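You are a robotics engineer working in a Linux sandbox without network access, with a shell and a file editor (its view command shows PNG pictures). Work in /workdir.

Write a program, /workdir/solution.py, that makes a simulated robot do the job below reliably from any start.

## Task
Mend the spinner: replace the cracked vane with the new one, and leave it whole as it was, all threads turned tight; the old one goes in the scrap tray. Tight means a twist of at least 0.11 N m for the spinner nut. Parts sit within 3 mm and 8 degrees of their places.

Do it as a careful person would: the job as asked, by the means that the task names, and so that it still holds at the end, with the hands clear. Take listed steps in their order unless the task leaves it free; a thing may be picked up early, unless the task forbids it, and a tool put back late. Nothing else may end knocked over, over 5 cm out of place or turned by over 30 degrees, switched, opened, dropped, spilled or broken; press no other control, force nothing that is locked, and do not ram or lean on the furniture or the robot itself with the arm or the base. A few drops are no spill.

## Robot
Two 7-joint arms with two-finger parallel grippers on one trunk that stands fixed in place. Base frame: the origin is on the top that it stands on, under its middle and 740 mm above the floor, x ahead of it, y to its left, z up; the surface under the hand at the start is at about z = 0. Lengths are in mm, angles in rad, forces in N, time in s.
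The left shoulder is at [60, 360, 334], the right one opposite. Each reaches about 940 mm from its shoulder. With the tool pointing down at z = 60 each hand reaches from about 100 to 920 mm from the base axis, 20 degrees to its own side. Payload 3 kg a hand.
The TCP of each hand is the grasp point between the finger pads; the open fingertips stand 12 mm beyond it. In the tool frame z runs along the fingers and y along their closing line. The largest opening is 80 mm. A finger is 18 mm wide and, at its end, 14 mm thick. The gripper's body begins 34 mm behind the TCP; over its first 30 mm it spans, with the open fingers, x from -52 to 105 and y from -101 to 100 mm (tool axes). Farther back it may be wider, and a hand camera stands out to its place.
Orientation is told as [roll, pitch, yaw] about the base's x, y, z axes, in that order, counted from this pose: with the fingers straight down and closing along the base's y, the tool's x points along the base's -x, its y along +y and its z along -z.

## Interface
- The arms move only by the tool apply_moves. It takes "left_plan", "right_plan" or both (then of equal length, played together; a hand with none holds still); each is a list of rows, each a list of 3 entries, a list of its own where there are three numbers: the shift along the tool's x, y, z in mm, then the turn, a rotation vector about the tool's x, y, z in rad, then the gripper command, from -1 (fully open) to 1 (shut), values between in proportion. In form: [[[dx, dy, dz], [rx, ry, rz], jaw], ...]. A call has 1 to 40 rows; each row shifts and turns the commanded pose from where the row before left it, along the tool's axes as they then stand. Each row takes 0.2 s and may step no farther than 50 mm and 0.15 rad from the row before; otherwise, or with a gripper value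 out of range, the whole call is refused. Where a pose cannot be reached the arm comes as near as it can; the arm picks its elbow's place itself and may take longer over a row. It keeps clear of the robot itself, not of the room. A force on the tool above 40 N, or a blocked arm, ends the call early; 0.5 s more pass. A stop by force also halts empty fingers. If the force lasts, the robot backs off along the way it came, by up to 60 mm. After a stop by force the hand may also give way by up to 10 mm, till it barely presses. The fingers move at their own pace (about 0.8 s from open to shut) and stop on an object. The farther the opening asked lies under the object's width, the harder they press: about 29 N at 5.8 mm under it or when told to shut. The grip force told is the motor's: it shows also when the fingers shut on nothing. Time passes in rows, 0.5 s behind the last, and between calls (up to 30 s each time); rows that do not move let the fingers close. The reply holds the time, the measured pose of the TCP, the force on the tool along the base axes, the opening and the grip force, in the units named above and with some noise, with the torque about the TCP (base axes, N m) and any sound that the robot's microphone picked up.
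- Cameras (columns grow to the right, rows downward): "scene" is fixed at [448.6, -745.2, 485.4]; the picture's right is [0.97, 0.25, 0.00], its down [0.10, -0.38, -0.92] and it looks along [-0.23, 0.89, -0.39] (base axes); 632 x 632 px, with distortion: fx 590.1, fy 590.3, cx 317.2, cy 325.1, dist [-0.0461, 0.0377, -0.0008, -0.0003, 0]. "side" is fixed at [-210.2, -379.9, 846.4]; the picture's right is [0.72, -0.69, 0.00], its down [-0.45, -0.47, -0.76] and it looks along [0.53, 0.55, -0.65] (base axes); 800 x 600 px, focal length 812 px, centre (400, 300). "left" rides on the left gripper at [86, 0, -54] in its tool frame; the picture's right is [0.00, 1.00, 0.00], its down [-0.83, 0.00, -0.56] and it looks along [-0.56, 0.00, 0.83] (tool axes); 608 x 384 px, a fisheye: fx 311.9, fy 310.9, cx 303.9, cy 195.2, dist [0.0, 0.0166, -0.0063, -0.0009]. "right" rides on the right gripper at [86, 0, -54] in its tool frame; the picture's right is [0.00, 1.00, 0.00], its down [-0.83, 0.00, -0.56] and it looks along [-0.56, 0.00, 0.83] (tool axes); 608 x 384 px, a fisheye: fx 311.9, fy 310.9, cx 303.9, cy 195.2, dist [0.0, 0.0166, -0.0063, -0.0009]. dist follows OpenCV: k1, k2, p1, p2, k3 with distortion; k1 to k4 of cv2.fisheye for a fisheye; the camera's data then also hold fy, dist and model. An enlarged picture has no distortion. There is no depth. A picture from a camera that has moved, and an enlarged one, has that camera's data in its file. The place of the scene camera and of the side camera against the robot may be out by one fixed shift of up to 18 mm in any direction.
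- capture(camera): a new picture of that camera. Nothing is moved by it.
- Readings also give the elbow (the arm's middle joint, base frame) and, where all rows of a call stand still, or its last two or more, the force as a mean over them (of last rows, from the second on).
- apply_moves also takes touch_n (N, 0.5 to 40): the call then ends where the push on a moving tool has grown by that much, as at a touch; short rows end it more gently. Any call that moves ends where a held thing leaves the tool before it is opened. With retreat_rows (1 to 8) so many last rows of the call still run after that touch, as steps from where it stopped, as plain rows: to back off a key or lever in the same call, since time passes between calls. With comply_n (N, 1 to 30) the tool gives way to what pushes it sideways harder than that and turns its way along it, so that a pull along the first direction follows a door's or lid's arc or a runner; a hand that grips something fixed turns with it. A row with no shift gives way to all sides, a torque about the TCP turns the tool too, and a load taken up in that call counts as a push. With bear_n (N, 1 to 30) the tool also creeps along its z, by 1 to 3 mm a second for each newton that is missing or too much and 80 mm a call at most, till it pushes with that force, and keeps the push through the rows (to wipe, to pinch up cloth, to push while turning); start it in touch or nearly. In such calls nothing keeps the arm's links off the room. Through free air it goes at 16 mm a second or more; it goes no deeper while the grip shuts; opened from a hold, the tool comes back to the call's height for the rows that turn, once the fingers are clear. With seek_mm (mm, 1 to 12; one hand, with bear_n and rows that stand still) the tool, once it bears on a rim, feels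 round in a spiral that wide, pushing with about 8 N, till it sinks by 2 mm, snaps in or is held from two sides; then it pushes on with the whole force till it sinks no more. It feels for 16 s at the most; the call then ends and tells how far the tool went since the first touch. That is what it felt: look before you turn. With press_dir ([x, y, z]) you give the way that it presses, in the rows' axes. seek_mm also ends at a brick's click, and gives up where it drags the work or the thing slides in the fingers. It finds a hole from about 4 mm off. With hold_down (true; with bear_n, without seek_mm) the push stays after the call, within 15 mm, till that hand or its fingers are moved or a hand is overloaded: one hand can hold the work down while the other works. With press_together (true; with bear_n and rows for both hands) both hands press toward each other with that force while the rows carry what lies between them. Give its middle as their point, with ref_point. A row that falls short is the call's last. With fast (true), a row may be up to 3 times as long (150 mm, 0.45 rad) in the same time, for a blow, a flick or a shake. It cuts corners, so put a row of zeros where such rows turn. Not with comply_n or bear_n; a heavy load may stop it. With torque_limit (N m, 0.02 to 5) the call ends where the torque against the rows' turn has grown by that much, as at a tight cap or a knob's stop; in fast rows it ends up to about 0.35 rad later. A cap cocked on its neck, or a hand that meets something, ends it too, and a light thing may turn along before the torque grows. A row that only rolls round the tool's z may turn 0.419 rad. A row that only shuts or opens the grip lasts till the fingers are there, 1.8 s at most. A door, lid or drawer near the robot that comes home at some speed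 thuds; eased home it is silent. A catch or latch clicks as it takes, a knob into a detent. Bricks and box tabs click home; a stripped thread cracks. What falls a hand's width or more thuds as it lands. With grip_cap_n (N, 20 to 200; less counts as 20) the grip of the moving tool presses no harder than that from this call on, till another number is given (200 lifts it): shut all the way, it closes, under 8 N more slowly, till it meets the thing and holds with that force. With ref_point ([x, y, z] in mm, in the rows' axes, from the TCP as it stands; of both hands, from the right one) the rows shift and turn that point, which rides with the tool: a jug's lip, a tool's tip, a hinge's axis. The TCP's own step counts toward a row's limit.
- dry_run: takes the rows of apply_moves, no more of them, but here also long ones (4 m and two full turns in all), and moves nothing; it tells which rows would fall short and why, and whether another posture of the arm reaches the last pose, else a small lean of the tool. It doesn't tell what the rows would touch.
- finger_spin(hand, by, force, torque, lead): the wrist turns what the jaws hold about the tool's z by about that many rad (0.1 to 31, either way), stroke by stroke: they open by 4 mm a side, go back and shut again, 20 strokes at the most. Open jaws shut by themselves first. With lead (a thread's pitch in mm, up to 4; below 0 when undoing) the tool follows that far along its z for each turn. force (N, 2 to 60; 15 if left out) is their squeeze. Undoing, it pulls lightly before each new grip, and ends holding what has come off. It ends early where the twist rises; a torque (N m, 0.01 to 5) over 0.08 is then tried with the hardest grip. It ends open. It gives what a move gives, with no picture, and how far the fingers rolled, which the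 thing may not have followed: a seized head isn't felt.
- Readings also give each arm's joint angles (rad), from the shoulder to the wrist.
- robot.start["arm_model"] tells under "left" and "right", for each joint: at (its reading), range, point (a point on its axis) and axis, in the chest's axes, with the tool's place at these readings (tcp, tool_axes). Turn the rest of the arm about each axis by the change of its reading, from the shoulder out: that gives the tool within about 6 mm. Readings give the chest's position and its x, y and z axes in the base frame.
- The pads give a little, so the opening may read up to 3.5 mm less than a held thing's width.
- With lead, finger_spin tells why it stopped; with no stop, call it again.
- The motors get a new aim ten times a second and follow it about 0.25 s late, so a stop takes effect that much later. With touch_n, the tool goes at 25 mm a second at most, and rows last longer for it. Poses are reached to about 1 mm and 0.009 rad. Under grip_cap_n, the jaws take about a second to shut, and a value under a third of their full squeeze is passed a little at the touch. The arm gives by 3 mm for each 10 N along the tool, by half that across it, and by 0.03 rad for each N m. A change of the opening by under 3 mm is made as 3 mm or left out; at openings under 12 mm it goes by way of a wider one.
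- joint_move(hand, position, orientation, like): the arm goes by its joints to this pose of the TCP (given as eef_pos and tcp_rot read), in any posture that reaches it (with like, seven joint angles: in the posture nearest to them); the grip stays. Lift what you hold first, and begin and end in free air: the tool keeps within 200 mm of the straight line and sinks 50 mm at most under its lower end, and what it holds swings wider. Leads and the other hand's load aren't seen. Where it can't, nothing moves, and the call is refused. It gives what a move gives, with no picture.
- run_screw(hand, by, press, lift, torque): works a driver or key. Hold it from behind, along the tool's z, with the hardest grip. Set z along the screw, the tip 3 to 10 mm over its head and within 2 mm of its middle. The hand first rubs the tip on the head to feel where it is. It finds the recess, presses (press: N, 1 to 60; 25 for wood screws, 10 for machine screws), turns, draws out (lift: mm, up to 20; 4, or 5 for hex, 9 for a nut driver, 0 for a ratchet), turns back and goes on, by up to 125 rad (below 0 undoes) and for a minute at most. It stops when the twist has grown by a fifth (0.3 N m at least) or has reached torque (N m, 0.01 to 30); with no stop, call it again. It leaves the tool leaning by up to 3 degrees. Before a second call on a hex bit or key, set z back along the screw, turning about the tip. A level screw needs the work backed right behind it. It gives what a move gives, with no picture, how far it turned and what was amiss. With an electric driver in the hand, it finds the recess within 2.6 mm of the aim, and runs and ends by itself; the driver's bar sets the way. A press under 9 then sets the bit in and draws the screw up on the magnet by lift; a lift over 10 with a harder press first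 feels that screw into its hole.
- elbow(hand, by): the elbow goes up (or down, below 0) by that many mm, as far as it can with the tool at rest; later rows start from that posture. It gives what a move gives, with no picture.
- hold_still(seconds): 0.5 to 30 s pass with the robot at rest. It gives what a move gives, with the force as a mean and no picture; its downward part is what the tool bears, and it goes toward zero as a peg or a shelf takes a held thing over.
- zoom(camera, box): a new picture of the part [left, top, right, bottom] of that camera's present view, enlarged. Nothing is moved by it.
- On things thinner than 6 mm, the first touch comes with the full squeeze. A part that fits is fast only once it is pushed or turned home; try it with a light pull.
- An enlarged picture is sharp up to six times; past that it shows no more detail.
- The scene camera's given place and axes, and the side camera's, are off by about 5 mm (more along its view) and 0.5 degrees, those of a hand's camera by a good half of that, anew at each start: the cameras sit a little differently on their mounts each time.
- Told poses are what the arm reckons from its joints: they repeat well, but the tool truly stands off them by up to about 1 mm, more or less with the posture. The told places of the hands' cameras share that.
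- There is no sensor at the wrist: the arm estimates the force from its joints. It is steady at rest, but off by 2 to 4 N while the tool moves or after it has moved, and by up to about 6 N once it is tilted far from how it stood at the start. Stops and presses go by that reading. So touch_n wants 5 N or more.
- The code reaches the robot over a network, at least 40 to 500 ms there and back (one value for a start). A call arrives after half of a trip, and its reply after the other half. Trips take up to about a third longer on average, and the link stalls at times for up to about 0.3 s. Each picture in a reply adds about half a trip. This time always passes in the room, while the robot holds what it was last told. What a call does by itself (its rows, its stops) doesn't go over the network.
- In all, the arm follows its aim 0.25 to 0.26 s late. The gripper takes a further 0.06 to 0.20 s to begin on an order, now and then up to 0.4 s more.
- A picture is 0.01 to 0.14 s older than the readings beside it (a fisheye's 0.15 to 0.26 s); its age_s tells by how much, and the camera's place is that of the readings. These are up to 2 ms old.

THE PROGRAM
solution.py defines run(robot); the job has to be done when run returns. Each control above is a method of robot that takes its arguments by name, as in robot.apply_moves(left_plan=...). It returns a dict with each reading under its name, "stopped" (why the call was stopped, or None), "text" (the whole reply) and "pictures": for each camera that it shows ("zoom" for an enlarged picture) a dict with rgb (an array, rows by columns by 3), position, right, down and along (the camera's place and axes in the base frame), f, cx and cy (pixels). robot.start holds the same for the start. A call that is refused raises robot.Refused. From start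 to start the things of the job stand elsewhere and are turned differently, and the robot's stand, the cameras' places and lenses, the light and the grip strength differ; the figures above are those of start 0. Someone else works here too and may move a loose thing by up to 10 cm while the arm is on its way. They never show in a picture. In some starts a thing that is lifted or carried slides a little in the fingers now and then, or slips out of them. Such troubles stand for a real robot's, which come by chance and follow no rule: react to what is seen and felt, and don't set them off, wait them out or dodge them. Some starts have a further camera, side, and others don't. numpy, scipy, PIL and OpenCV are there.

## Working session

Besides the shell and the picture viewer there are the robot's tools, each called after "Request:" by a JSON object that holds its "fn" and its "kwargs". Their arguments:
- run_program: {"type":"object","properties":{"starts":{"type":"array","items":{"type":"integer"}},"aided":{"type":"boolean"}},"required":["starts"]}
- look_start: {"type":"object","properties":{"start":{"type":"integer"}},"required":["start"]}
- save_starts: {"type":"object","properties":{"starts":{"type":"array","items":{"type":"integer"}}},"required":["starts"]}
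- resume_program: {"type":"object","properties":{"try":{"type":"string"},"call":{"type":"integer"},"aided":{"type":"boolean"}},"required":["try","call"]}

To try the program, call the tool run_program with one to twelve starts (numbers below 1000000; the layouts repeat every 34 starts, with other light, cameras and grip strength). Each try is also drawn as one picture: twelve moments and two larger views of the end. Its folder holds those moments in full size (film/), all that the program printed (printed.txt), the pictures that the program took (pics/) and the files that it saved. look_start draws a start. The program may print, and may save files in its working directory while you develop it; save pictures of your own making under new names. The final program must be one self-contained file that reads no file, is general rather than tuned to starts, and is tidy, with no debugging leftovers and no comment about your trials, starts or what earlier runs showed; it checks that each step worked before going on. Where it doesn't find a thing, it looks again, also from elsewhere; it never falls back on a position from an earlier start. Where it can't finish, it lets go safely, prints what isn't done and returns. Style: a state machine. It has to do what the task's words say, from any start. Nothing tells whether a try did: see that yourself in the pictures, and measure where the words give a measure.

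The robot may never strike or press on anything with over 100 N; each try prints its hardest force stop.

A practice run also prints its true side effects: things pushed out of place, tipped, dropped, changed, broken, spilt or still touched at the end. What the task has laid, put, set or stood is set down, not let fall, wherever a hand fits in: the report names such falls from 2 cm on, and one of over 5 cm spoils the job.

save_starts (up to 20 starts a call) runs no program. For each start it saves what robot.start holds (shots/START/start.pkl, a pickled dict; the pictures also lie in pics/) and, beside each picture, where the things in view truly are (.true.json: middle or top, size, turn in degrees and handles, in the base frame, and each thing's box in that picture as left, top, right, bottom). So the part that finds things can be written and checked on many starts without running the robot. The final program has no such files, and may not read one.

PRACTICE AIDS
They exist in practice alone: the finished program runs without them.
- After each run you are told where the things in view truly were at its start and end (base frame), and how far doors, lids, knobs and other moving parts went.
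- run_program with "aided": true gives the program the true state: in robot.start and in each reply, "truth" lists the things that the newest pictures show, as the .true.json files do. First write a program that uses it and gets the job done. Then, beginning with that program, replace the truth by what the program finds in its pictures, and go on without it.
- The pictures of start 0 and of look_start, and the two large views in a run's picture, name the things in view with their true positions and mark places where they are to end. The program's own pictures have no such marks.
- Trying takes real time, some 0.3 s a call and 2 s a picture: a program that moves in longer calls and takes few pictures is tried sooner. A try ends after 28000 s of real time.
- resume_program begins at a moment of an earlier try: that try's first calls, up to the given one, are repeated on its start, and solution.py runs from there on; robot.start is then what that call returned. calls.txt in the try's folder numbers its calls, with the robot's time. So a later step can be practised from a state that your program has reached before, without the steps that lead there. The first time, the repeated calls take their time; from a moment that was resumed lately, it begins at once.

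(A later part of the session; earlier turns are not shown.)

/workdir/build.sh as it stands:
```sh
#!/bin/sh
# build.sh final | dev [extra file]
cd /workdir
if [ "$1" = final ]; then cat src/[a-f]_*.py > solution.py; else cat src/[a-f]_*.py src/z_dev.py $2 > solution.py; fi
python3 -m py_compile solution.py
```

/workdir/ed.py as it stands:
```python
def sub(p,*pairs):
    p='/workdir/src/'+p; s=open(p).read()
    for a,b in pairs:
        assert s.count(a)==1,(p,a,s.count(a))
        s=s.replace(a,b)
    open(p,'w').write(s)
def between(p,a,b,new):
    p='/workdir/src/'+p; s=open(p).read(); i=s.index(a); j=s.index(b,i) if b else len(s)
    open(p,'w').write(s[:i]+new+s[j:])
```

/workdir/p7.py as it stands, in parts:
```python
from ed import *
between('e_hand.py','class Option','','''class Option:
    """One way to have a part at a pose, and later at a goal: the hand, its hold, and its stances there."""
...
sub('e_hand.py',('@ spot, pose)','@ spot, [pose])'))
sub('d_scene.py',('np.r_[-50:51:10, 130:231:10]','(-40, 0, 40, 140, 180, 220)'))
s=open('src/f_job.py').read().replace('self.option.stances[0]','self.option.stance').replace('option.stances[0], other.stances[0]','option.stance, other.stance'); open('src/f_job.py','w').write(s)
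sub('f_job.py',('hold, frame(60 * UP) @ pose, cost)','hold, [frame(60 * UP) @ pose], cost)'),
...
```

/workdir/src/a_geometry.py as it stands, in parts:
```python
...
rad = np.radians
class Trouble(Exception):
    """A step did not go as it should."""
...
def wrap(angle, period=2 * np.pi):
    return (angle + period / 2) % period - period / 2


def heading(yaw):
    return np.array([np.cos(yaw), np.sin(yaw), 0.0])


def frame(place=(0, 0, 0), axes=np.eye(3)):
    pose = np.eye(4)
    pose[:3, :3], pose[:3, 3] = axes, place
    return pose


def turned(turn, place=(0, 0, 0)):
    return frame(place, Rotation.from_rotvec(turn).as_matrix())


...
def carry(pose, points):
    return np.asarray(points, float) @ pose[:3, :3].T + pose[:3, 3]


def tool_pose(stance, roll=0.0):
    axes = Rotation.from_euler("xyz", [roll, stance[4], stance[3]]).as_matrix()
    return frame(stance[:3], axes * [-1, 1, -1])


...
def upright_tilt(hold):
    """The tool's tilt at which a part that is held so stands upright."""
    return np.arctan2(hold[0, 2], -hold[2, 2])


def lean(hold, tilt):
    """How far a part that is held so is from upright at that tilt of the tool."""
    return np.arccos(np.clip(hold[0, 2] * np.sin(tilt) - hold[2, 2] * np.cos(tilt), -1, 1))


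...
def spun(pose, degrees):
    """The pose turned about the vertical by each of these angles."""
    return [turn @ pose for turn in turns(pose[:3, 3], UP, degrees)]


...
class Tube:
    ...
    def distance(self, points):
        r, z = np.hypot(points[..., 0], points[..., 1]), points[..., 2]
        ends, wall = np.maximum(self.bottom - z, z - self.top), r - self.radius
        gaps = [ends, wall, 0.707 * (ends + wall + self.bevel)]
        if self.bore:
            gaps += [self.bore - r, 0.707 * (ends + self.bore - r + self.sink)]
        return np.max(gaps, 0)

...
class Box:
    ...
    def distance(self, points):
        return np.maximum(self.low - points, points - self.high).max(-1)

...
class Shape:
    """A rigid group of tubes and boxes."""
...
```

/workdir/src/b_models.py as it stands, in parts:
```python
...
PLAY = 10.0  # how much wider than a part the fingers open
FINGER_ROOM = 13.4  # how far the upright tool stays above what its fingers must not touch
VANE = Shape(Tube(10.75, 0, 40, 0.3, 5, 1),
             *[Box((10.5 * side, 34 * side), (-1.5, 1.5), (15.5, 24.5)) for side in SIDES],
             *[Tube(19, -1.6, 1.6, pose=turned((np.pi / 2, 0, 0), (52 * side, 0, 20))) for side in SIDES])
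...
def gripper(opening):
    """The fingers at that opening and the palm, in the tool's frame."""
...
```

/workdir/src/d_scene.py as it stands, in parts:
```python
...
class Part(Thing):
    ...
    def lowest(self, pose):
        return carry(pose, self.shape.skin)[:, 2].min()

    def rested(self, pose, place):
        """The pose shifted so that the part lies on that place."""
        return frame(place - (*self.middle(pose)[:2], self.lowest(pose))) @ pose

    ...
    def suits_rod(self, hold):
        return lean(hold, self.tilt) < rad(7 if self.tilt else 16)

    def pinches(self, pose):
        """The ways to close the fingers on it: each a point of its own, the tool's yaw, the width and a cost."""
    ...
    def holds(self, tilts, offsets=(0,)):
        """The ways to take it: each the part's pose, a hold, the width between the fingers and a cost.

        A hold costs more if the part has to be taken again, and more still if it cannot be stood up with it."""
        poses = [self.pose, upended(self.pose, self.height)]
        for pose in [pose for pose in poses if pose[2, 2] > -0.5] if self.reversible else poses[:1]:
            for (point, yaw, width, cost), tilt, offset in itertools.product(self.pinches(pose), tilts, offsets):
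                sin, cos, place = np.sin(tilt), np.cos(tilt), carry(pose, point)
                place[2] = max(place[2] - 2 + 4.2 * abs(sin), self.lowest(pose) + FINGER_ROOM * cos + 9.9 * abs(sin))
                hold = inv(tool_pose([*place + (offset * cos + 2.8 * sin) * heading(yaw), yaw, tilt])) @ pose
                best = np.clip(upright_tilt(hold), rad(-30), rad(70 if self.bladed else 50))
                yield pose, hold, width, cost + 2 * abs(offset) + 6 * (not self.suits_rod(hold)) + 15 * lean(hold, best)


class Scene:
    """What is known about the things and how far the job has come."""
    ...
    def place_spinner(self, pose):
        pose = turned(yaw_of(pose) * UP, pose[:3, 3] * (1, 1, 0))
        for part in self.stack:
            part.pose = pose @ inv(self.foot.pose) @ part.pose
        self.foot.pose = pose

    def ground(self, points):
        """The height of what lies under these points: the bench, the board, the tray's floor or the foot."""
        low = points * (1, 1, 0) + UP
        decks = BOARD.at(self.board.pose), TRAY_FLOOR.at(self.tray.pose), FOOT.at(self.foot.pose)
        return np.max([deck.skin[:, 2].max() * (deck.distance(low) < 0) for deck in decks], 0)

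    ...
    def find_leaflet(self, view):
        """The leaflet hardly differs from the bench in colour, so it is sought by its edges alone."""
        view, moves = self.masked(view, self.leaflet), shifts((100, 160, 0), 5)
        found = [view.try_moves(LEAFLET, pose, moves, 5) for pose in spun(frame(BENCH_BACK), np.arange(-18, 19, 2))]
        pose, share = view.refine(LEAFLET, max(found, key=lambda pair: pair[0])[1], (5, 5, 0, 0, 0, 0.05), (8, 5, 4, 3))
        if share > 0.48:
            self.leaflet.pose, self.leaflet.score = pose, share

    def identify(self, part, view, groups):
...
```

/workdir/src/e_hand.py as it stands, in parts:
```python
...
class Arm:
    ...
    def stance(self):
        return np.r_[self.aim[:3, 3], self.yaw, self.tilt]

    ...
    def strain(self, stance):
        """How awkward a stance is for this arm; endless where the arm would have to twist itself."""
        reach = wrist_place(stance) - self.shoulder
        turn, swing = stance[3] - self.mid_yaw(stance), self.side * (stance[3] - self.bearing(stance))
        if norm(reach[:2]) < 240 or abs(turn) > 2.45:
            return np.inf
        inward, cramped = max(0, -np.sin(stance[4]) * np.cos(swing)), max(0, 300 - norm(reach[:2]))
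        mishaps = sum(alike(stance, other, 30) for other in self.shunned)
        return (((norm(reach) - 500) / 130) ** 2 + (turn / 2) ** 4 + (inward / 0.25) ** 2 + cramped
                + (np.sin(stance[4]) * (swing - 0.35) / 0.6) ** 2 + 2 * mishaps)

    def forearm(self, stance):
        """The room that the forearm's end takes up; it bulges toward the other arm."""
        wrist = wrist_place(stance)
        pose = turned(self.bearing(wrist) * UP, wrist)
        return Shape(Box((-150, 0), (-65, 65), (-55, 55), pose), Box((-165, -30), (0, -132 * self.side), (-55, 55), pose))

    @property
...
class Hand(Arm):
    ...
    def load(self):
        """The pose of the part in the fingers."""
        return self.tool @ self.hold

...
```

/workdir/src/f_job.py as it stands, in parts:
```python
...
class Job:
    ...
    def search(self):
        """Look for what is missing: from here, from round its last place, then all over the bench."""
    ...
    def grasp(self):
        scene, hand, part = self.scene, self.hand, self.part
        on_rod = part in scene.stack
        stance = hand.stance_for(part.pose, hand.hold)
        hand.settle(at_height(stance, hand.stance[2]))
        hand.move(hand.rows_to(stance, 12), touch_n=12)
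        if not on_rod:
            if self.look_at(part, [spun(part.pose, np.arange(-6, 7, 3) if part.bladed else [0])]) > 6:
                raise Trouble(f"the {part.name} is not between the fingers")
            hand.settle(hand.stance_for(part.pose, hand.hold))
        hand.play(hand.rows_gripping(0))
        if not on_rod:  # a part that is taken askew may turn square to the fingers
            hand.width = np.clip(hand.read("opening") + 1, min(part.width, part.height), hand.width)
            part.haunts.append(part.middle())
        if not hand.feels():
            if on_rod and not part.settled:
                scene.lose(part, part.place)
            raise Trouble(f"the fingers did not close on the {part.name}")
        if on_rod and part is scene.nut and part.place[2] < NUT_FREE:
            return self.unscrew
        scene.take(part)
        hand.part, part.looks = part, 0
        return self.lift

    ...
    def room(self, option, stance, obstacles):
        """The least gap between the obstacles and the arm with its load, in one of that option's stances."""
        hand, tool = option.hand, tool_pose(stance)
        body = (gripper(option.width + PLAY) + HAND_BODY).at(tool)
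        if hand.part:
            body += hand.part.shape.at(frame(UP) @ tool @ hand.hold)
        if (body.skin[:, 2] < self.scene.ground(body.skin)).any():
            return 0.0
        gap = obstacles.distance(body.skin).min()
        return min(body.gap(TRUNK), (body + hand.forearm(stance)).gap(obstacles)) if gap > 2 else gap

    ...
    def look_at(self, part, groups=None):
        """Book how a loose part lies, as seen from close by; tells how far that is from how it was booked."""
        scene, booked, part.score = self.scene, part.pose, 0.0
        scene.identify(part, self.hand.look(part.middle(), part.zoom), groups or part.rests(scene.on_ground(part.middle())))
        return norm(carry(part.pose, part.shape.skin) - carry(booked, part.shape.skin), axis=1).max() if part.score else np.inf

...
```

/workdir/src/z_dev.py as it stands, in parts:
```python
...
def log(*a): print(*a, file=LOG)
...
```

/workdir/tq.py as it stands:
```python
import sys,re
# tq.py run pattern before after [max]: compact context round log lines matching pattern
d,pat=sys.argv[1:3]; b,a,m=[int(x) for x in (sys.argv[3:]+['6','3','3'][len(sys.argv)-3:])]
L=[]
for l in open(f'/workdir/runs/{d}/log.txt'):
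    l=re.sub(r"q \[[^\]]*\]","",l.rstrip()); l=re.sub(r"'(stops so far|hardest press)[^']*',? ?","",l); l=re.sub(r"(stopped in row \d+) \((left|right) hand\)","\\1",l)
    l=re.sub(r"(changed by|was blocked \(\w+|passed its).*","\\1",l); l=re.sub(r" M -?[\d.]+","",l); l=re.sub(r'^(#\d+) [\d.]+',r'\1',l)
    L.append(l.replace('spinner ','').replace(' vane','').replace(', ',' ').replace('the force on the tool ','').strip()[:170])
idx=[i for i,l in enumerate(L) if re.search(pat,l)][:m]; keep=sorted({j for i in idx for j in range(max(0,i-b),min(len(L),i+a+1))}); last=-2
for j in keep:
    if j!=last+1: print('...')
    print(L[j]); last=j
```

Request:
{"fn": "resume_program", "kwargs": {"try": "020_start76", "call": 203, "aided": true}}

```text
start 76: the program ran to its end; ended at 356 s after 2 calls; force stops 0; side effects: sp blue is still touched; picture: runs/021_start76/film.png
truly, at the start (base frame, mm): spinner foot middle [176.0, 124.0, 108.0], turned -113.0 degrees; red vane middle [176.0, 124.0, 62.0], turned -113.0 degrees; vane spacer middle [176.0, 124.0, 89.0], turned -113.0 degrees; new vane middle [312.0, 335.0, 29.0], turned -89.0 degrees; vane spacer middle [176.0, 124.0, 143.0], turned -113.0 degrees; green vane middle [176.0, 124.0, 170.0], turned -113.0 degrees; thrust washer middle [176.0, 124.0, 194.0], turned -113.0 degrees; spinner nut middle [176.0, 124.0, 208.0], turned -113.0 degrees; cracked vane middle [176.0, 124.0, 116.0], turned -113.0 degrees; scrap top [319.0, -215.0, 4.0], turned -82.0 degrees; spinner leaflet middle [563.0, 74.0, 133.0], turned -89.0 degrees; vane board middle [312.0, 335.0, 12.0], turned -89.0 degrees
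truly, at the end (base frame, mm): spinner foot middle [176.0, 122.0, 108.0], turned -110.0 degrees; red vane middle [176.0, 123.0, 62.0], turned -110.0 degrees; vane spacer middle [176.0, 123.0, 89.0], turned -110.0 degrees; new vane middle [527.0, 428.0, 245.0], turned -99.0 degrees; vane spacer middle [302.0, 295.0, 16.0], turned -67.0 degrees; green vane middle [327.0, 152.0, 20.0], turned -109.0 degrees; thrust washer middle [225.0, -25.0, 5.0], turned -141.0 degrees; spinner nut middle [326.0, 25.0, 7.0], turned -122.0 degrees; cracked vane middle [323.0, -211.0, 24.0], turned -45.0 degrees; scrap top [319.0, -215.0, 4.0], turned -82.0 degrees; vane board middle [312.0, 335.0, 12.0], turned -89.0 degrees; spinner leaflet middle [563.0, 74.0, 133.0], turned -89.0 degrees; scrap tray middle [319.0, -215.0, 15.0], turned -82.0 degrees
[109.0, 593.0, 557.0] [-1.71, 0.838, 1.77, 2.41, -0.922, 1.164, -1.107] [517.8, 373.5, 242.8]
354.3 [97.1, 421.1, 652.9] [-2.229, 0.234, 2.201, 2.475, -0.262, 0.827, -1.578] [517.9, 373.2, 242.7] 0.15, -0.1]
right_opening: 32.0
right_grip_force: 0.1
right_joint angles: [-0.037, -0.328, -0.045, 2.203, -0.054, 1.78, -0.075]
right_elbow: [36.1, -363.0, 660.0]
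chest position: [-0.0, -0.0, 334.0]
chest axes: [[1.0, -0.0001, 0.0], [0.0001, 1.0, 0.0], [0.0, 0.0, 1.0]]
head pan, tilt: [0.126, 1.117]
355.8 [97.1, 378.8, 657.9] [-2.78, 0.15, 2.752, 2.48, -0.084, 0.806, -1.71] [517.9, 373.7, 242.9] -0.05, 0.18, -0.1]
right_opening: 32.0
right_grip_force: 0.1
right_joint angles: [-0.037, -0.328, -0.045, 2.203, -0.054, 1.78, -0.075]
right_elbow: [36.1, -363.0, 660.0]
chest position: [-0.0, -0.0, 334.0]
chest axes: [[1.0, 0.0, 0.0], [0.0, 1.0, 0.0], [0.0, 0.0, 1.0]]
head pan, tilt: [0.126, 1.117]
```

```bash
cd /workdir && for p in 019_start35:25[0-9] 019_start37:19[2-9] 020_start69:29[2-8] 020_start79:17[5-9]; do echo $p; grep -E "^#${p#*:} " runs/${p%:*}/log.txt | sed -E 's/F \[[^]]*\] M [-0-9.]+//' | cut -c1-170; done; python3 - <<'EOF'
import pickle
f=open('/workdir/runs/019_start35/rec.pkl','rb'); n,k,r=pickle.load(f)
for s in ('left','right'):
    m=r['arm_model'][s]
    print([j['range'] for j in m['joints']] if 'joints' in m else m)
EOF
```

```text
019_start35:25[0-9]
#250 506.4 l [141.6, 107.0, 216.6] [0.0, -0.005, 1.855]  o 24.1 q [0.7, -0.9, 0.7, 3.0, 0.7, 1.0, -3.6] 
#251 514.6 l [141.7, 107.2, 215.5] [0.001, -0.005, 1.855]  o 24.1 q [0.7, -0.9, 0.7, 3.0, 0.7, 1.0, -3.7] 
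#252 521.6 l [141.5, 106.4, 214.9] [-0.004, -0.005, 1.861]  o 24.1 q [0.7, -0.9, 0.7, 3.0, 0.7, 1.0, -3.6] 
#253 526.9 l [141.6, 107.6, 214.4] [0.003, 0.005, -0.794]  o 24.1 q [0.3, -1.3, 1.1, 3.0, 1.0, 1.4, -0.3] 
#254 528.5 l [140.9, 107.4, 214.1] [0.0, 0.003, -0.723]  o 35.2 q [0.3, -1.3, 1.1, 3.0, 1.1, 1.4, -0.2] 
#255 537.2 l [142.2, 107.9, 214.5] [0.0, 0.002, 3.065]  o 38.5 q [0.6, -1.0, 0.8, 3.0, 0.8, 1.1, -2.5] ['fingers rolled: 2.496', 'strokes: 2']
#256 539.5 l [141.8, 107.6, 213.9] [0.003, 0.004, -0.845]  o 35.5 q [0.3, -1.3, 1.1, 3.0, 1.1, 1.4, -0.4] 
#257 555.2 l [142.7, 108.4, 214.0] [0.0, 0.0, -2.424]  o 39.1 q [0.6, -1.0, 0.8, 3.0, 0.8, 1.1, -1.7] ['fingers rolled: 1.449', 'strokes: 3', 'stopped: the twist at the w
#258 556.6 l [142.7, 108.4, 214.0] [0.0, 0.0, -2.424]  o 24.8 q [0.6, -1.0, 0.8, 3.0, 0.8, 1.1, -1.7] 
#259 558.1 l [142.7, 108.6, 214.0] [0.0, 0.0, -2.454]  o 24.8 q [0.6, -1.0, 0.8, 3.0, 0.8, 1.1, -1.8] 
019_start37:19[2-9]
#192 349.4 l [551.6, 398.9, 13.2] [0.002, 0.0, -2.267]  o 27.6 q [0.1, 0.5, -0.2, 2.4, 0.3, 0.3, -2.6] 
#193 350.4 l [551.7, 399.1, 14.1] [0.003, 0.0, -2.267]  o 17.0 q [0.1, 0.5, -0.2, 2.4, 0.3, 0.3, -2.6] 
#194 352.9 l [551.8, 399.4, 57.6] [-0.005, 0.0, -2.276]  o 16.9 q [0.2, 0.4, -0.2, 2.4, 0.2, 0.4, -2.5] 
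#196 363.1 l [200.4, 74.7, 48.6] [0.002, -0.002, -0.351]  o 16.9 q [-0.4, -0.8, 1.9, 2.8, 1.6, 0.8, -0.2] 
#198 365.4 l [201.2, 74.2, 17.0] [0.002, -0.002, -0.344]  o 16.9 q [-0.5, -0.8, 2.1, 2.7, 1.6, 0.7, -0.3] 
#199 366.4 l [201.3, 74.0, 14.0] [0.002, -0.002, -0.342]  o 16.9 q [-0.5, -0.8, 2.1, 2.7, 1.7, 0.7, -0.3] 
020_start69:29[2-8]
#292 517.0 l [142.2, 105.8, 215.9] [-0.004, -0.004, 1.859]  o 24.4 q [0.7, -0.9, 0.7, 3.0, 0.7, 1.0, -3.6] 
#293 523.9 l [142.2, 105.8, 215.7] [-0.005, -0.004, 1.857]  o 24.0 q [0.7, -0.9, 0.7, 3.0, 0.7, 1.0, -3.6] 
#294 529.0 l [142.1, 106.3, 215.4] [0.002, 0.002, -0.812]  o 24.4 q [0.3, -1.3, 1.1, 3.0, 1.0, 1.4, -0.3] 
#295 530.3 l [142.2, 106.7, 214.6] [0.002, 0.0, -0.726]  o 35.2 q [0.3, -1.3, 1.1, 3.0, 1.1, 1.4, -0.2] 
#296 538.7 l [142.6, 106.3, 214.2] [-0.002, 0.0, 3.06]  o 38.4 q [0.7, -0.9, 0.8, 3.0, 0.7, 1.0, -2.5] ['fingers rolled: 2.496', 'strokes: 2']
#297 540.8 l [141.7, 106.0, 214.1] [0.005, -0.002, -0.834]  o 35.6 q [0.4, -1.3, 1.1, 3.0, 1.0, 1.4, -0.3] 
#298 559.7 l [141.7, 106.8, 213.8] [-0.002, 0.005, -2.843]  o 39.2 q [0.6, -1.0, 0.8, 3.0, 0.7, 1.0, -2.1] ['fingers rolled: 2.496', 'strokes: 3']
020_start79:17[5-9]
#175 341.1 r [459.0, -270.0, 14.2] [0.0, -0.232, -1.037]  o 31.6 q [-2.1, -0.5, 2.6, 2.6, 0.6, 0.1, 0.9] 
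#176 342.3 r [459.0, -270.0, 14.2] [0.0, -0.232, -1.037]  o 20.7 q [-2.1, -0.5, 2.6, 2.6, 0.6, 0.1, 0.9] 
#177 344.4 r [458.7, -269.5, 47.4] [0.002, -0.241, -1.044]  o 20.7 q [-1.9, -0.5, 2.4, 2.7, 0.6, 0.2, 1.0] 
#178 348.6 r [457.3, -270.9, 339.8] [0.0, -0.241, -1.042]  o 20.7 q [-0.7, -0.7, 0.9, 2.5, 0.4, 1.1, 1.0] 
#179 351.0 r [399.8, -400.1, 399.7] [-0.002, 0.518, -0.003]  o 20.7 q [-0.0, -0.3, -0.0, 2.2, -0.1, 1.8, -0.1] 
{'at': [-0.16162, -0.42307, -0.01885, 2.40594, -0.00803, 1.15855, -0.17593], 'range': [[-2.86234, 2.86234], [-1.72788, 1.72788], [-2.86234, 2.86234], [0.10472, 3.03687], [-2.86234, 2.86234], [-0.57596, 3.12414], [-3.64774, 2.07694]], 'point': [[60.0, 360.0, 0.0], [60.0, 360.0, 0.0], [-68.1, 339.1, 288.2], [5.9, 352.8, 322.0], [384.8, 420.6, 243.8], [384.8, 420.6, 243.8], [471.5, 435.9, 136.8]], 'axis': [[0.0, 0.0, -1.0], [-0.1609, 0.987, 0.0], [0.4052, 0.0661, -0.9118], [-0.1778, 0.984, -0.0077], [-0.9022, -0.1599, 0.4006], [-0.1747, 0.9846, -0.0004], [-0.0003, 0.0004, 1.0]], 'slides': [False, False, False, False, False, False, False], 'tcp': [471.5, 435.9, 36.8], 'tool_axes': [[-1.0, 0.0003, -0.0003], [0.0003, 1.0, -0.0004], [0.0003, -0.0004, -1.0]]}
{'at': [0.53215, -0.13701, 0.08482, 1.96646, 0.01187, 1.31284, 0.61331], 'range': [[-2.86234, 2.86234], [-1.72788, 1.72788], [-2.86234, 2.86234], [0.10472, 3.03687], [-2.86234, 2.86234], [-0.57596, 3.12414], [-3.64774, 2.07694]], 'point': [[60.0, -360.0, 0.0], [60.0, -360.0, 0.0], [22.8, -381.9, 313.1], [89.4, -334.6, 324.3], [409.7, -108.1, 305.7], [409.7, -108.1, 305.7], [481.6, -57.5, 198.6]], 'axis': [[0.0, 0.0, 1.0], [-0.5073, 0.8617, 0.0], [-0.1177, -0.0693, 0.9906], [-0.5778, 0.8161, -0.0116], [0.7906, 0.5561, -0.2562], [-0.5753, 0.8179, 0.0], [-0.0009, -0.0007, -1.0]], 'slides': [False, False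, False, False, False, False, False], 'tcp': [481.5, -57.6, 98.6], 'tool_axes': [[-1.0, 0.0003, 0.0009], [0.0003, 1.0, -0.0007], [-0.0009, -0.0007, -1.0]]}
```

```bash
cd /workdir && python3 tq.py 020_start72 'stopped in row' 12 8 2 | cut -c1-200; echo; python3 tq.py 020_start74 'did not close|leant' 10 4 2 | cut -c1-200; echo;  python3 tq.py 020_start77 'not to be seen' 8 8 1 | cut -c1-200
```

```text
...
plan ('right' 1.3 [[226 -74 13 100 0]])
#194 r [399.7 -400.2 400.0] [-0.002 0.52 -0.002] F [-1.8 -1.7 -0.7] o 37.6
#195 r [223.5 -75.5 61.1] [-0.002 0.009 1.756] F [-0.8 -0.3 2.8] o 37.6
@196 locate washer [225.9 -74.9 1.2] y40.0 t0.5 ERR [-0.1 0.1 0.7] score 0.62 sh [0.22 0.22 0.74]
== grasp washer
#197 r [224.5 -75.2 60.5] [0.0 -0.001 1.747] F [-0.5 -0.1 2.4] o 37.6
#198 r [225.5 -75.2 61.7] [0.0 0.0 1.745] F [-0.7 -0.2 1.8] o 37.6
#199 r [225.3 -74.2 61.7] [0.0 0.0 1.747] F [-0.3 -0.7 1.9] o 37.6
#200 r [226.1 -74.1 13.7] [0.0 -0.001 1.745] F [-1.6 0.3 2.5] o 37.6
@201 locate washer [225.4 -74.9 0.5] y40.0 t0.6 ERR [-0.6 0.1 0.0] score 0.32 sh [0.91 0.34]
#202 r [224.6 -74.5 13.5] [0.0 0.0 1.745] F [-1.0 0.4 2.1] o 37.6
#203 r [226.1 -74.2 13.5] [0.0 0.0 1.745] F [-1.9 0.1 1.6] o 37.6
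#204 r [225.0 -74.2 12.8] [0.0 0.0 1.745] F [-1.2 0.1 1.8] o 37.6  ['stopped in row 1: passed its
!! TROUBLE stopped in row 1: passed its
== recover washer
#205 r [225.0 -74.2 12.8] [0.0 0.0 1.745] F [-1.3 0.2 2.0] o 37.6  []
#206 r [224.9 -74.2 100.1] [0.0 -0.001 1.745] F [-0.1 -1.8 0.8] o 37.6  []
== approach washer
plan ('right' 1.3 [[225 -74 13 120 0]])
#208 r [225.0 -74.1 100.0] [0.0 0.0 1.747] F [0.0 -1.9 0.8] o 37.6  []
#209 r [225.3 -74.1 63.8] [0.002 -0.002 2.098] F [-0.6 -1.7 3.6] o 37.6  []
@210 locate washer [225.9 -74.5 1.2] y40.0 t0.5 ERR [-0.1 0.5 0.7] score 0.66 sh [0.26 0.21 0.77]

...
== approach washer
plan ('right' 0.1 [[198 69 203 115 0]])
#53 r [199.4 21.2 290.0] [0.002 0.0 1.925] F [-0.6 -1.9 0.8] o 36.1
#54 r [198.6 69.1 255.3] [0.002 0.002 2.003] F [-0.3 -1.2 -0.2] o 36.1
@55 align True [198.4 70.1 0.0] y73.3 t0.0 ERR [-0.6 0.1 0.0] -1.7 sh [0.63 0.55]
@56 tip None [198.4 70.1 0.0] y73.3 t0.0 ERR [-0.6 0.1 0.0] -1.7 sh [0.23 0.39]
== grasp washer
#57 r [198.3 70.0 255.3] [0.002 0.002 1.981] F [0.1 -1.3 -0.7] o 36.1
#58 r [198.0 70.2 203.0] [-0.001 -0.002 1.976] F [0.7 0.3 0.6] o 36.1
#59 r [198.5 70.4 203.1] [-0.001 -0.002 1.976] F [3.0 0.8 -0.1] o 8.7
!! TROUBLE the fingers did not close on the washer
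== recover washer
#60 r [198.5 70.4 203.1] [-0.001 -0.002 1.976] F [0.6 -0.6 -0.2] o 37.6
#61 r [198.1 69.9 255.0] [-0.001 -0.002 1.976] F [0.3 -2.0 -1.1] o 37.6
== search washer
...
== approach washer
plan ('right' 0.1 [[199 71 203 137 0]])
#260 r [199.8 70.2 290.0] [-0.003 -0.213 2.566] F [1.0 -1.1 -0.8] o 38.0
#261 r [199.4 70.5 255.5] [-0.002 0.004 2.389] F [-0.4 -1.5 -0.4] o 38.0
@262 align True [199.0 69.8 0.0] y77.0 t0.0 ERR [0.0 -0.2 0.0] 2.0 sh [0.66 0.59]
@263 tip None [199.0 69.8 0.0] y77.0 t0.0 ERR [0.0 -0.2 0.0] 2.0 sh [0.26 0.47]
== grasp washer
#264 r [198.8 69.6 255.3] [-0.002 0.004 2.389] F [0.0 -0.7 0.2] o 38.0
#265 r [199.2 69.1 203.1] [0.002 -0.004 2.389] F [0.8 -0.7 0.8] o 38.0
#266 r [199.4 69.3 203.2] [0.0 -0.005 2.389] F [1.9 0.4 0.5] o 8.7
!! TROUBLE the fingers did not close on the washer
== recover washer
#267 r [199.4 69.3 203.2] [0.0 -0.005 2.389] F [0.9 -0.9 0.6] o 37.6
#268 r [198.6 69.9 255.1] [0.0 -0.005 2.389] F [0.3 -0.7 -0.3] o 37.6
== search washer

...
== lift washer
#264 r [527.0 -272.5 58.7] [0.002 -0.002 2.096] F [1.1 -0.8 -0.3] o 26.2
>> thrust washer [528 -274 50 -29 0]
plan ('right' 0.0 [[298 79 203 111 0]])
== fit washer
#266 r [297.3 79.0 254.4] [-0.007 0.0 1.946] F [0.0 0.1 -0.4] o 26.2
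>> thrust washer [298 78 246 -38 1]
@267 align False [298.4 78.8 0.0] y-38.6 t0.0 ERR [0.4 -0.2 0.0] -0.6 sh [0.66 0.48]
!! TROUBLE the is not to be seen from here
== recover washer
== lift washer
== search washer
@268 match [300.0 78.9 0.0] y-38.6 t0.0 ERR [2.0 -0.1 0.0] -0.6 score 0.32 sh [0.24 0.21 0.87]
@268 align False [300.0 78.9 0.0] y-38.6 t0.0 ERR [2.0 -0.1 0.0] -0.6 sh [0.66 0.47]
plan ('right' 0.0 [[300 79 203 91 0]])
== fit washer
#270 r [299.8 78.9 254.7] [0.0 0.0 1.599] F [-0.4 0.3 1.0] o 26.2
```

```bash
cd /workdir && python3 - <<'EOF'
import pickle
def calls(d):
    f=open(f'/workdir/runs/{d}/rec.pkl','rb')
    while True:
        try: yield pickle.load(f)
        except EOFError: return
for i,(n,k,r) in enumerate(calls('020_start72')):
    if i in (204,205): print(n,k,[l for l in r['text'].split('\n') if not l.startswith(('left','right','chest','head'))])
EOF
python3 tq.py 020_start74 'did not close' 22 0 1 | head -13 | cut -c1-200;  python3 tq.py 020_start74 'did not close' 22 0 2 | tail -23 | head -12| cut -c1-200; grep -n leant runs/020_start74/log.txt | cut -c1-300
```

```text
apply_moves {'right_plan': [[[-0.0, 0.4, 0.1], [-0.0, -0.0, -0.0], 0.0625]]} ['clock: 353.3', 'stops so far: 1, the hardest at 40 N', 'stopped in row 1 (right hand): the force on the tool passed its limit at 40 N (the readings are from after the stop); the commanded pose is now the measured one']
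apply_moves {'right_plan': [[[0, 0, 0], [0, 0, 0], 0.0625]]} ['clock: 354.2', 'stops so far: 1, the hardest at 40 N']
...
>> thrust washer [198 69 236 -102 0]
== park washer
plan ('right' 5.4 [[200 -75 13 100 0]])
== set_down washer
INJECT slip washer 2 of 19
#49 r [199.4 21.1 290.1] [0.0 0.0 1.925] F [-0.4 -1.8 0.8] o 36.1  ['heard: thud']
>> green [199 70 170 -107 0]; thrust washer [241 -14 8 -22 10]
!! TROUBLE the washer slipped out of the fingers
== recover washer
#50 r [199.4 21.2 290.0] [0.002 0.0 1.925] F [-0.5 -1.9 0.7] o 36.1
>> thrust washer [242 -10 5 -24 0]
#51 r [199.4 21.2 290.0] [0.002 0.0 1.925] F [-0.3 -1.8 0.8] o 36.1
== lift washer
#254 r [242.9 -8.8 60.4] [0.005 -0.213 2.441] F [-0.3 -0.9 1.0] o 27.0
>> thrust washer [242 -9 50 -26 1]
plan ('right' 0.5 [[200 70 205 147 -12]])
== fit washer
INJECT slip washer 11 of 16
#256 r [199.6 70.4 290.0] [-0.002 -0.213 2.568] F [1.1 -1.1 -0.8] o 35.0  ['heard: thud']
>> thrust washer [250 -8 5 -3 0]
!! TROUBLE the washer slipped out of the fingers
== recover washer
#257 r [199.8 70.3 290.0] [-0.003 -0.213 2.566] F [1.2 -1.1 -0.6] o 38.0
#258 r [199.8 70.3 290.0] [-0.003 -0.213 2.568] F [1.0 -1.2 -0.6] o 38.0
433:#280 508.5 r [249.1, -8.5, 15.6] [0.0, -0.208, 2.278] F [-1.1, -1.9, 0.9] M 0.1 o 37.6 q [0.9, 0.4, 0.2, 2.6, 1.0, 0.1, -2.2] ['the right forearm leant on something, up to 7 N']
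435:#282 510.1 r [249.7, -9.0, 14.6] [0.0, -0.208, 2.269] F [0.6, -0.9, 1.4] M 0.05 o 37.6 q [0.9, 0.4, 0.2, 2.6, 1.0, 0.1, -2.2] ['the right forearm leant on something, up to 11 N']
437:#283 511.1 r [250.5, -9.3, 15.3] [0.0, -0.208, 2.269] F [0.8, -2.1, 0.8] M 0.06 o 37.6 q [0.9, 0.4, 0.2, 2.6, 1.0, 0.1, -2.2] ['the right forearm leant on something, up to 6 N']
439:#284 512.4 r [250.5, -9.2, 15.4] [0.0, -0.208, 2.269] F [0.8, -2.0, 0.9] M 0.07 o 26.6 q [0.9, 0.4, 0.2, 2.6, 1.0, 0.1, -2.2] ['the right forearm leant on something, up to 5 N']
442:#285 515.0 r [250.7, -10.1, 60.3] [0.0, -0.208, 2.269] F [0.0, 0.1, 1.4] M -0.17 o 25.8 q [1.0, 0.2, 0.1, 2.7, 0.8, 0.2, -2.0] ['the right forearm leant on something, up to 5 N']
```

```bash
cd /workdir && python3 - <<'EOF'
import re,glob,numpy as np
rows=[]
for f in glob.glob('runs/01[6-9]*/log.txt')+glob.glob('runs/020*/log.txt'):
    for l in open(f):
        m=re.search(r'align (True|False).*ERR \[([^\]]*)\] (\S+) sh \[([^\]]*)\]',l)
        if m: rows.append((float(m[4].split(',')[-1]),np.hypot(*eval(m[2])[:2]),float(m[3]),f[5:16],m[1]))
rows.sort()
print(len(rows)); 
for r in rows[:14]: print(r)
print(np.percentile([r[0] for r in rows],[1,5,25,50]))
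EOF
```

```text
492
(0.47, np.float64(2.0024984394500787), -0.6, '020_start77', 'False')
(0.48, np.float64(0.447213595499958), -0.6, '020_start77', 'False')
(0.5, np.float64(2.4413111231467406), 2.2, '020_start79', 'True')
(0.52, np.float64(0.2), 3.7, '020_start74', 'True')
(0.52, np.float64(0.5099019513592785), -0.5, '020_start72', 'True')
(0.53, np.float64(0.7280109889280518), 1.4, '020_start77', 'True')
(0.54, np.float64(1.8384776310850235), 1.3, '020_start75', 'True')
(0.54, np.float64(1.9209372712298545), -0.8, '016_start18', 'True')
(0.55, np.float64(0.6082762530298219), -1.7, '020_start74', 'True')
(0.56, np.float64(0.894427190999916), 0.3, '018_start47', 'True')
(0.57, np.float64(0.5099019513592785), 3.5, '019_start42', 'True')
(0.57, np.float64(1.0770329614269007), 0.7, '018_start48', 'True')
(0.57, np.float64(1.118033988749895), 0.2, '020_start78', 'True')
(0.57, np.float64(1.2806248474865698), -0.8, '019_start43', 'True')
[0.5291 0.5955 0.67   0.73  ]
```

```bash
cd /workdir && cat my/mc0.txt | tail -8 | cut -c1-200; cat n26.py; cat n24.py | head -40
```

```text
[('nut down', 7), ('nut down FAIL', 1), ('nut lying', 15), ('nut lying FAIL', 1), ('nut stuck', 19), ('nut stuck FAIL', 6), ('nut up', 17), ('nut up FAIL', 3), ('spacer down', 4), ('spacer lying', 9),
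bad 44,70,92,94,102,110,118,134,148,166,170,172,190,222,258,262,274,288,306,346,352,376,384,386,430,440,464,466,468,476
hi 19
# Monte-Carlo: can a dropped part be picked up?  n26.py seed count
from n24 import *
import collections
def setup(n):
    j=job_for(n); sc=j.scene; states=[]
    for _ in range(11):
        p=j.part=sc.next_part()
        if p is None: break
        a=p.place.copy(); j.plan(j.pickups(p)); h=j.hand; o=j.option; h.hold,h.width,p.pose,h.part=o.hold,o.width,o.pose,p; h.tilt=o.stances[0][4]; sc.take(p)
        st=j.deliver()
        if st==j.park: st=j.park()
        states.append((p.name,a,j.option.pose[:3,3].copy(),[q.name for q in sc.stack],[(q.name,q.pose.copy()) for q in sc.loose]))
        sc.put_on_rod(p,True) if st==j.fit else sc.put_down(p,j.option.pose)
        h.part=None
    return states
def restore(j,state):
    sc=j.scene; P={p.name:p for p in sc.order+[sc.cracked]}
    sc.stack=[P[n] for n in state[3]]; sc.loose=[P[n] for n,_ in state[4]]
    for n,pose in state[4]: P[n].pose=pose; P[n].score=1
    return P[state[0]]
def sample(j,state,rng):
    sc=j.scene; p=restore(j,state); a,b=state[1][:2],state[2][:2]; u=(b-a)/norm(b-a); at=a+rng.random()*(b-a)
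    hard=TRUNK+LEAFLET.at(sc.leaflet.pose)+TRAY.at(sc.tray.pose)+PEGS.at(sc.board.pose)+Shape(Tube(11,0,200)).at(sc.foot.pose)
    for q in sc.loose: hard=hard+q.shape.at(q.pose)
    for _ in range(200):
        groups=list(p.rests(np.zeros(3))); lying=rng.random()<.55
        pose=(groups[rng.choice([1,2,3])] if p.bladed else groups[2 if p is sc.nut else 1]) if lying else groups[0]
        pose=pose[rng.integers(len(pose))]; kind='lying' if lying else 'up'
        if not lying and rng.random()<.2: pose=upended(pose,p.height); kind='down'
        if lying and p is sc.washer and rng.random()<.8: continue
        place=np.r_[at+u*25+rng.normal(0,45 if p.bladed else 30,2),0]
        put=lambda pl,pose: p.rested(pose,sc.on_ground(pl))
        def free(pose):
            sh=p.shape.at(pose); return sh.gap(hard)>0 and (sh.skin[:,2]>=sc.ground(sh.skin)-.01).all()
        if not free(put(place,pose)): continue
        if lying and not p.bladed:
            ang=np.arctan2(u[1],u[0])+rng.normal(0,.8); pose=turned(ang*UP)@turned((0,0,np.pi/2))@turned((np.pi/2,0,0))@turned((0,0,0)); pose=turned((ang-np.pi/2-np.arctan2(pose[1,2],pose[0,2]))*UP)@pose
            if not free(put(place,pose)): continue
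            for k in range(int(rng.exponential(100)/2)):
                nx=place+2*heading(ang)
                if sc.ground(nx)>sc.ground(place) or not free(put(nx,pose)): kind='stuck'; break
                place=nx
        return p,put(place,pose),kind
    return None,None,None
if __name__=='__main__':
    try: S=pickle.load(open('my/mc.pkl','rb'))
    except FileNotFoundError:
        S=[]; rng=np.random.default_rng(0)
        for n in range(24):
            st=setup(n); j=job_for(n)
            for k in range(20):
                s=st[rng.integers(len(st))]; p,pose,kind=sample(j,s,rng)
                if p: S.append((n,s,pose,kind))
        pickle.dump(S,open('my/mc.pkl','wb')); print(len(S)); sys.exit()
    part=int(sys.argv[1]); only=[int(x) for x in sys.argv[2].split(',')] if len(sys.argv)>2 else None
    C=collections.Counter(); bad=[]; J={}; t0=time.time(); hi=[]
    for i,(n,s,pose,kind) in enumerate(S):
        if (only and i not in only) or (not only and i%2!=part): continue
        j=J[n]=J.get(n) or job_for(n); sc=j.scene; p=restore(j,s); sc.put_down(p,pose); p.score=1; key=('vane' if p.bladed else p.name)+' '+kind
        C[key]+=1; ok=None
        for j.part in [p]+sc.neighbours(p,p.middle(),130):
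            if j.plan(j.pickups(j.part)):
                if j.part is p: ok=j.option; break
                sc.take(j.part)
                j.part=p
                if j.plan(j.pickups(p)): ok=j.option; break
        if not ok: C[key+' FAIL']+=1; bad.append(i)
        elif ok.cost>45: hi.append(i)
        if only: print(i,n,key,p.middle().round(),ok and fmt(ok))
    print(sorted(C.items()),f'{time.time()-t0:.0f}s'); print('bad',','.join(map(str,bad))); print('hi',len(hi))
from nt import *
from n18 import scene_at
import sys,json
class Mock:
    class Refused(Exception): pass
    def __init__(s,start): s.start=start
def job_for(n):
    start=pickle.load(open(f'shots/{n}/start.pkl','rb')); T={}
    for f in glob.glob(f'shots/{n}/pics/*.true.json'):
        for t in json.load(open(f))['things']:
            nm=t['name']
            if nm=='scrap': t=dict(t,centre=t['top'],tilt=0); nm='scrap tray'
            elif nm=='scrap tray': continue
            if nm=='vane spacer' and abs(t['centre'][2]-89)<2.5: continue
            T[nm]=t
    j=Job(Mock(start)); sc=j.scene=scene_at(dict(truth=T))
    sc.stack=[sc.red,sc.cracked,sc.spacer,sc.green,sc.washer,sc.nut]
    for p in sc.stack: p.pose=sc.foot.pose@frame(p.seat*UP)
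    if not sc.board.score: sc.board.pose=frame(sc.new.place*(1,1,0),sc.new.pose[:3,:3])@turned(np.pi/2*UP); sc.board.score=1
    for h in j.hands: h.reaches=lambda s:True; h.rest=lambda:None
    return j
def fmt(o): return f"{o.hand.name[0]}{o.cost:.1f}"+str(np.round(o.stances[0]*[1,1,1,57.3,57.3]).astype(int).tolist()).replace(' ','')
def topview(sc,extra=()):
    im=np.full((380,520,3),255,np.uint8); px=lambda p:np.int32(np.c_[290-p[:,1]/2,370-p[:,0]/2])
    for sh,col in [(TRUNK,(200,200,200)),(LEAFLET.at(sc.leaflet.pose),(200,200,200)),(BOARD.at(sc.board.pose),(120,200,220)),(TRAY.at(sc.tray.pose),(90,90,90)),(FOOT.at(sc.foot.pose),(120,120,120)),(VANE.at(sc.foot.pose),(0,0,255))]+[(p.shape.at(p.pose),{BLUE:(255,0,0),GREEN:(0,160,0),BRASS:(0,180,220),BLACK:(0,0,0),WHITE:(255,0,255)}[p.hue]) for p in sc.loose]+list(extra):
        for s in sh.solids: cv2.fillConvexPoly(im,cv2.convexHull(px(carry(s.pose,s.skin))),col)
    return im
if __name__=='__main__':
    ims=[]
    for n in sys.argv[1:]:
        j=job_for(n); sc=j.scene; out=[]; t0=time.time()
        for _ in range(11):
            p=j.part=sc.next_part()
            if p is None: break
            if p is sc.new: ims.append(label(topview(sc),n))
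            if not j.plan(j.pickups(p)): out.append('NOPICK '+p.name); break
            h=j.hand; o=j.option; h.hold,h.width,p.pose,h.part=o.hold,o.width,o.pose,p; h.tilt=o.stances[0][4]; sc.take(p); s=p.name[:3]+' '+f"{h.name[0]}{o.cost:.1f}"
            st=j.deliver()
            if st==j.park: st=j.park()
            if st==j.fit: sc.put_on_rod(p,True); s+=f'>{j.option.cost:.1f}'
```

```bash
cd /workdir && cp my/mc0.txt my/mc0_old.txt; cp my/mc1.txt my/mc1_old.txt; python3 - <<'EOF'
from ed import *
sub('f_job.py',
 ("""            if self.look_at(part, [spun(part.pose, np.arange(-6, 7, 3) if part.bladed else [0])]) > 6:
                raise Trouble(f"the {part.name} is not between the fingers")
""","""            moved = self.look_at(part, [spun(part.pose, np.arange(-6, 7, 3) if part.bladed else [0])])
            if part.score and moved > 6:
                raise Trouble(f"the {part.name} is not between the fingers")
"""),
 ("if (body.skin[:, 2] < self.scene.ground(body.skin)).any():","if (body.skin[:, 2] < self.scene.ground(body.skin, margin=3)).any():"))
sub('e_hand.py',
 ("+ 2 * mishaps)","+ 3 * mishaps ** 2)"),
 ("""        return Shape(Box((-150, 0), (-65, 65), (-55, 55), pose), Box((-165, -30), (0, -132 * self.side), (-55, 55), pose))
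""","""        bulge = Box((-165, -30 + 400 * max(0, -stance[4])), (0, -132 * self.side), (-55, 55), pose)
        return Shape(Box((-150, 0), (-65, 65), (-55, 55), pose), bulge)
"""))
sub('d_scene.py',
 ("def ground(self, points):","def ground(self, points, margin=0):"),
 ("(deck.distance(low) < 0) for deck","(deck.distance(low) < margin) for deck"),
 ("""                best = np.clip(upright_tilt(hold), rad(-30), rad(70 if self.bladed else 50))
                yield pose, hold, width, cost + 2 * abs(offset) + 6 * (not self.suits_rod(hold)) + 15 * lean(hold, best)
""","""                best = np.clip(upright_tilt(hold), rad(-30), rad(70 if self.bladed else 50))
                extra = 2 * abs(offset) + 6 * (not self.suits_rod(hold)) + 15 * lean(hold, best)
                if not self.bladed or gripper(round(width) + PLAY).distance(carry(hold, self.shape.skin)).min() > 1:
                    yield pose, hold, width, cost + extra
"""),
 ("""        if share > 0.48:
            self.place_spinner(pose)
        return share > 0.48""","""        if share > 0.45:
            self.place_spinner(pose)
        return share > 0.45"""))
EOF
./build.sh final; cat > n29.py <<'EOF'
from nt import *
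sc=Scene(); v=sc.new; v.pose=frame((300,0,0))
import collections
for tilts in ([rad(45)],rad([-25,-12,0,15,30,60])):
  for t in tilts:
    out=collections.Counter(); 
    for pose,hold,w,c in v.holds([t]):
        tool=pose@inv(hold); yaw=np.degrees(np.arctan2(-tool[0,1],tool[1,1])); 
        out[int(round(abs(wrap(yaw-90,180))))]+=1
    print(round(np.degrees(t)),sorted(out.items()))
for name,pose in (('flat',turned((np.pi/2,0,0))),('sloped',turned((0,rad(18),0))@turned((np.pi/2,0,0)))):
    v.pose=v.rested(pose,np.array([300.,0,0])); t0=time.time()
    print(name,len(list(v.holds(rad([-25,-12,0,15,30,45,60]),(0,-5,5)))),len(list(v.pinches(v.pose)))*21,time.time()-t0)
EOF
python3 n29.py
```

```text
45 [(0, 2), (10, 4), (20, 4), (30, 4), (40, 4), (50, 4)]
-25 [(0, 2), (10, 4), (20, 4), (30, 4), (40, 4), (50, 4)]
-12 [(0, 2), (10, 4), (20, 4), (30, 4), (40, 4), (50, 4)]
0 [(0, 2), (10, 4), (20, 4), (30, 4), (40, 4), (50, 4)]
15 [(0, 2), (10, 4), (20, 4), (30, 4), (40, 4), (50, 4)]
30 [(0, 2), (10, 4), (20, 4), (30, 4), (40, 4), (50, 4)]
60 [(0, 2), (10, 4), (20, 4), (30, 4), (40, 4), (50, 2)]
flat 677 1050 0.4366171360015869
sloped 626 1050 0.42740416526794434
```

```bash
cd /workdir && cat >> n29.py <<'EOF'
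    out=collections.Counter()
    kept={(tuple(np.round(h[:3].ravel(),3))) for _,h,_,_ in v.holds(rad([-25,-12,0,15,30,45,60]),(0,-5,5))}
    for (point,yaw,width,cost),tilt,offset in itertools.product(v.pinches(v.pose),rad([-25,-12,0,15,30,45,60]),(0,-5,5)):
        sin,cos,place=np.sin(tilt),np.cos(tilt),carry(v.pose,point)
        place[2]=max(place[2]-2+4.2*abs(sin),v.lowest(v.pose)+FINGER_ROOM*cos+9.9*abs(sin))
        hold=inv(tool_pose([*place+(offset*cos+2.8*sin)*heading(yaw),yaw,tilt]))@v.pose
        g=gripper(round(width)+PLAY).distance(carry(hold,VANE.skin)).min()
        out[(tuple(np.round(point).astype(int).tolist()),round(width),int(np.clip(np.floor(g),-3,2)))]+=1
    for k in sorted({k[:2] for k in out}): print(k,[out[k+(g,)] for g in range(-3,3)])
EOF
python3 n29.py | tail -32
```

```text
45 [(0, 2), (10, 4), (20, 4), (30, 4), (40, 4), (50, 4)]
-25 [(0, 2), (10, 4), (20, 4), (30, 4), (40, 4), (50, 4)]
-12 [(0, 2), (10, 4), (20, 4), (30, 4), (40, 4), (50, 4)]
0 [(0, 2), (10, 4), (20, 4), (30, 4), (40, 4), (50, 4)]
15 [(0, 2), (10, 4), (20, 4), (30, 4), (40, 4), (50, 4)]
30 [(0, 2), (10, 4), (20, 4), (30, 4), (40, 4), (50, 4)]
60 [(0, 2), (10, 4), (20, 4), (30, 4), (40, 4), (50, 2)]
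flat 677 1050 0.42470288276672363
((-52, 0, 20), 38) [15, 0, 0, 0, 0, 195]
((0, 0, 0), 22) [3, 0, 3, 11, 5, 20]
((0, 0, 0), 24) [26, 4, 9, 18, 11, 16]
((0, 0, 0), 27) [54, 4, 14, 12, 0, 0]
((0, 0, 20), 40) [0, 0, 0, 5, 1, 36]
((0, 0, 20), 43) [0, 0, 0, 12, 0, 72]
((0, 0, 20), 45) [0, 0, 0, 10, 2, 72]
((0, 0, 40), 22) [3, 0, 3, 11, 5, 20]
((0, 0, 40), 24) [26, 4, 9, 18, 11, 16]
((0, 0, 40), 27) [54, 4, 14, 12, 0, 0]
((52, 0, 20), 38) [15, 0, 0, 0, 0, 195]
sloped 626 1050 0.40824031829833984
((-52, 0, 20), 38) [0, 0, 0, 0, 0, 210]
((0, 0, 0), 22) [24, 4, 2, 1, 3, 8]
((0, 0, 0), 24) [54, 4, 6, 5, 3, 12]
((0, 0, 0), 27) [66, 4, 4, 5, 3, 2]
((0, 0, 20), 40) [6, 0, 0, 0, 0, 36]
((0, 0, 20), 43) [12, 0, 0, 0, 2, 70]
((0, 0, 20), 45) [8, 4, 0, 2, 2, 68]
((0, 0, 40), 22) [24, 4, 2, 1, 3, 8]
((0, 0, 40), 24) [54, 4, 6, 5, 3, 12]
((0, 0, 40), 27) [66, 4, 4, 5, 3, 2]
((52, 0, 20), 38) [29, 1, 0, 4, 2, 174]
```

```bash
cd /workdir && python3 - <<'EOF'
from ed import *
sub('d_scene.py',
 ("""                extra = 2 * abs(offset) + 6 * (not self.suits_rod(hold)) + 15 * lean(hold, best)
                if not self.bladed or gripper(round(width) + PLAY).distance(carry(hold, self.shape.skin)).min() > 1:
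                    yield pose, hold, width, cost + extra
""","""                extra = 2 * abs(offset) + 6 * (not self.suits_rod(hold)) + 15 * lean(hold, best)
                gap = gripper(round(width) + PLAY).distance(carry(hold, self.shape.skin)).min()
                if gap > 0:
                    yield pose, hold, width, cost + extra + 4 * max(0, 1.5 - gap)
"""))
EOF
./build.sh final; (python3 n26.py 0 > my/mc0.txt & python3 n26.py 1 > my/mc1.txt; wait); for i in 0 1; do grep -E '^(bad|hi)' my/mc${i}_old.txt my/mc$i.txt | cut -c1-220; done
```

```text
my/mc0_old.txt:bad 44,70,92,94,102,110,118,134,148,166,170,172,190,222,258,262,274,288,306,346,352,376,384,386,430,440,464,466,468,476
my/mc0_old.txt:hi 19
my/mc0.txt:bad 34,44,64,70,92,94,102,110,114,118,134,148,166,170,172,178,184,190,222,258,262,266,274,288,306,324,346,352,376,384,386,430,440,456,464,466,468,476
my/mc0.txt:hi 18
my/mc1_old.txt:bad 13,35,39,51,53,61,73,105,109,139,163,181,193,215,273,305,307,309,317,353,381,389,419
my/mc1_old.txt:hi 15
my/mc1.txt:bad 3,11,13,35,39,51,53,61,73,105,109,139,163,181,193,207,215,225,273,301,305,307,309,317,353,379,381,389,419,445
my/mc1.txt:hi 16
```

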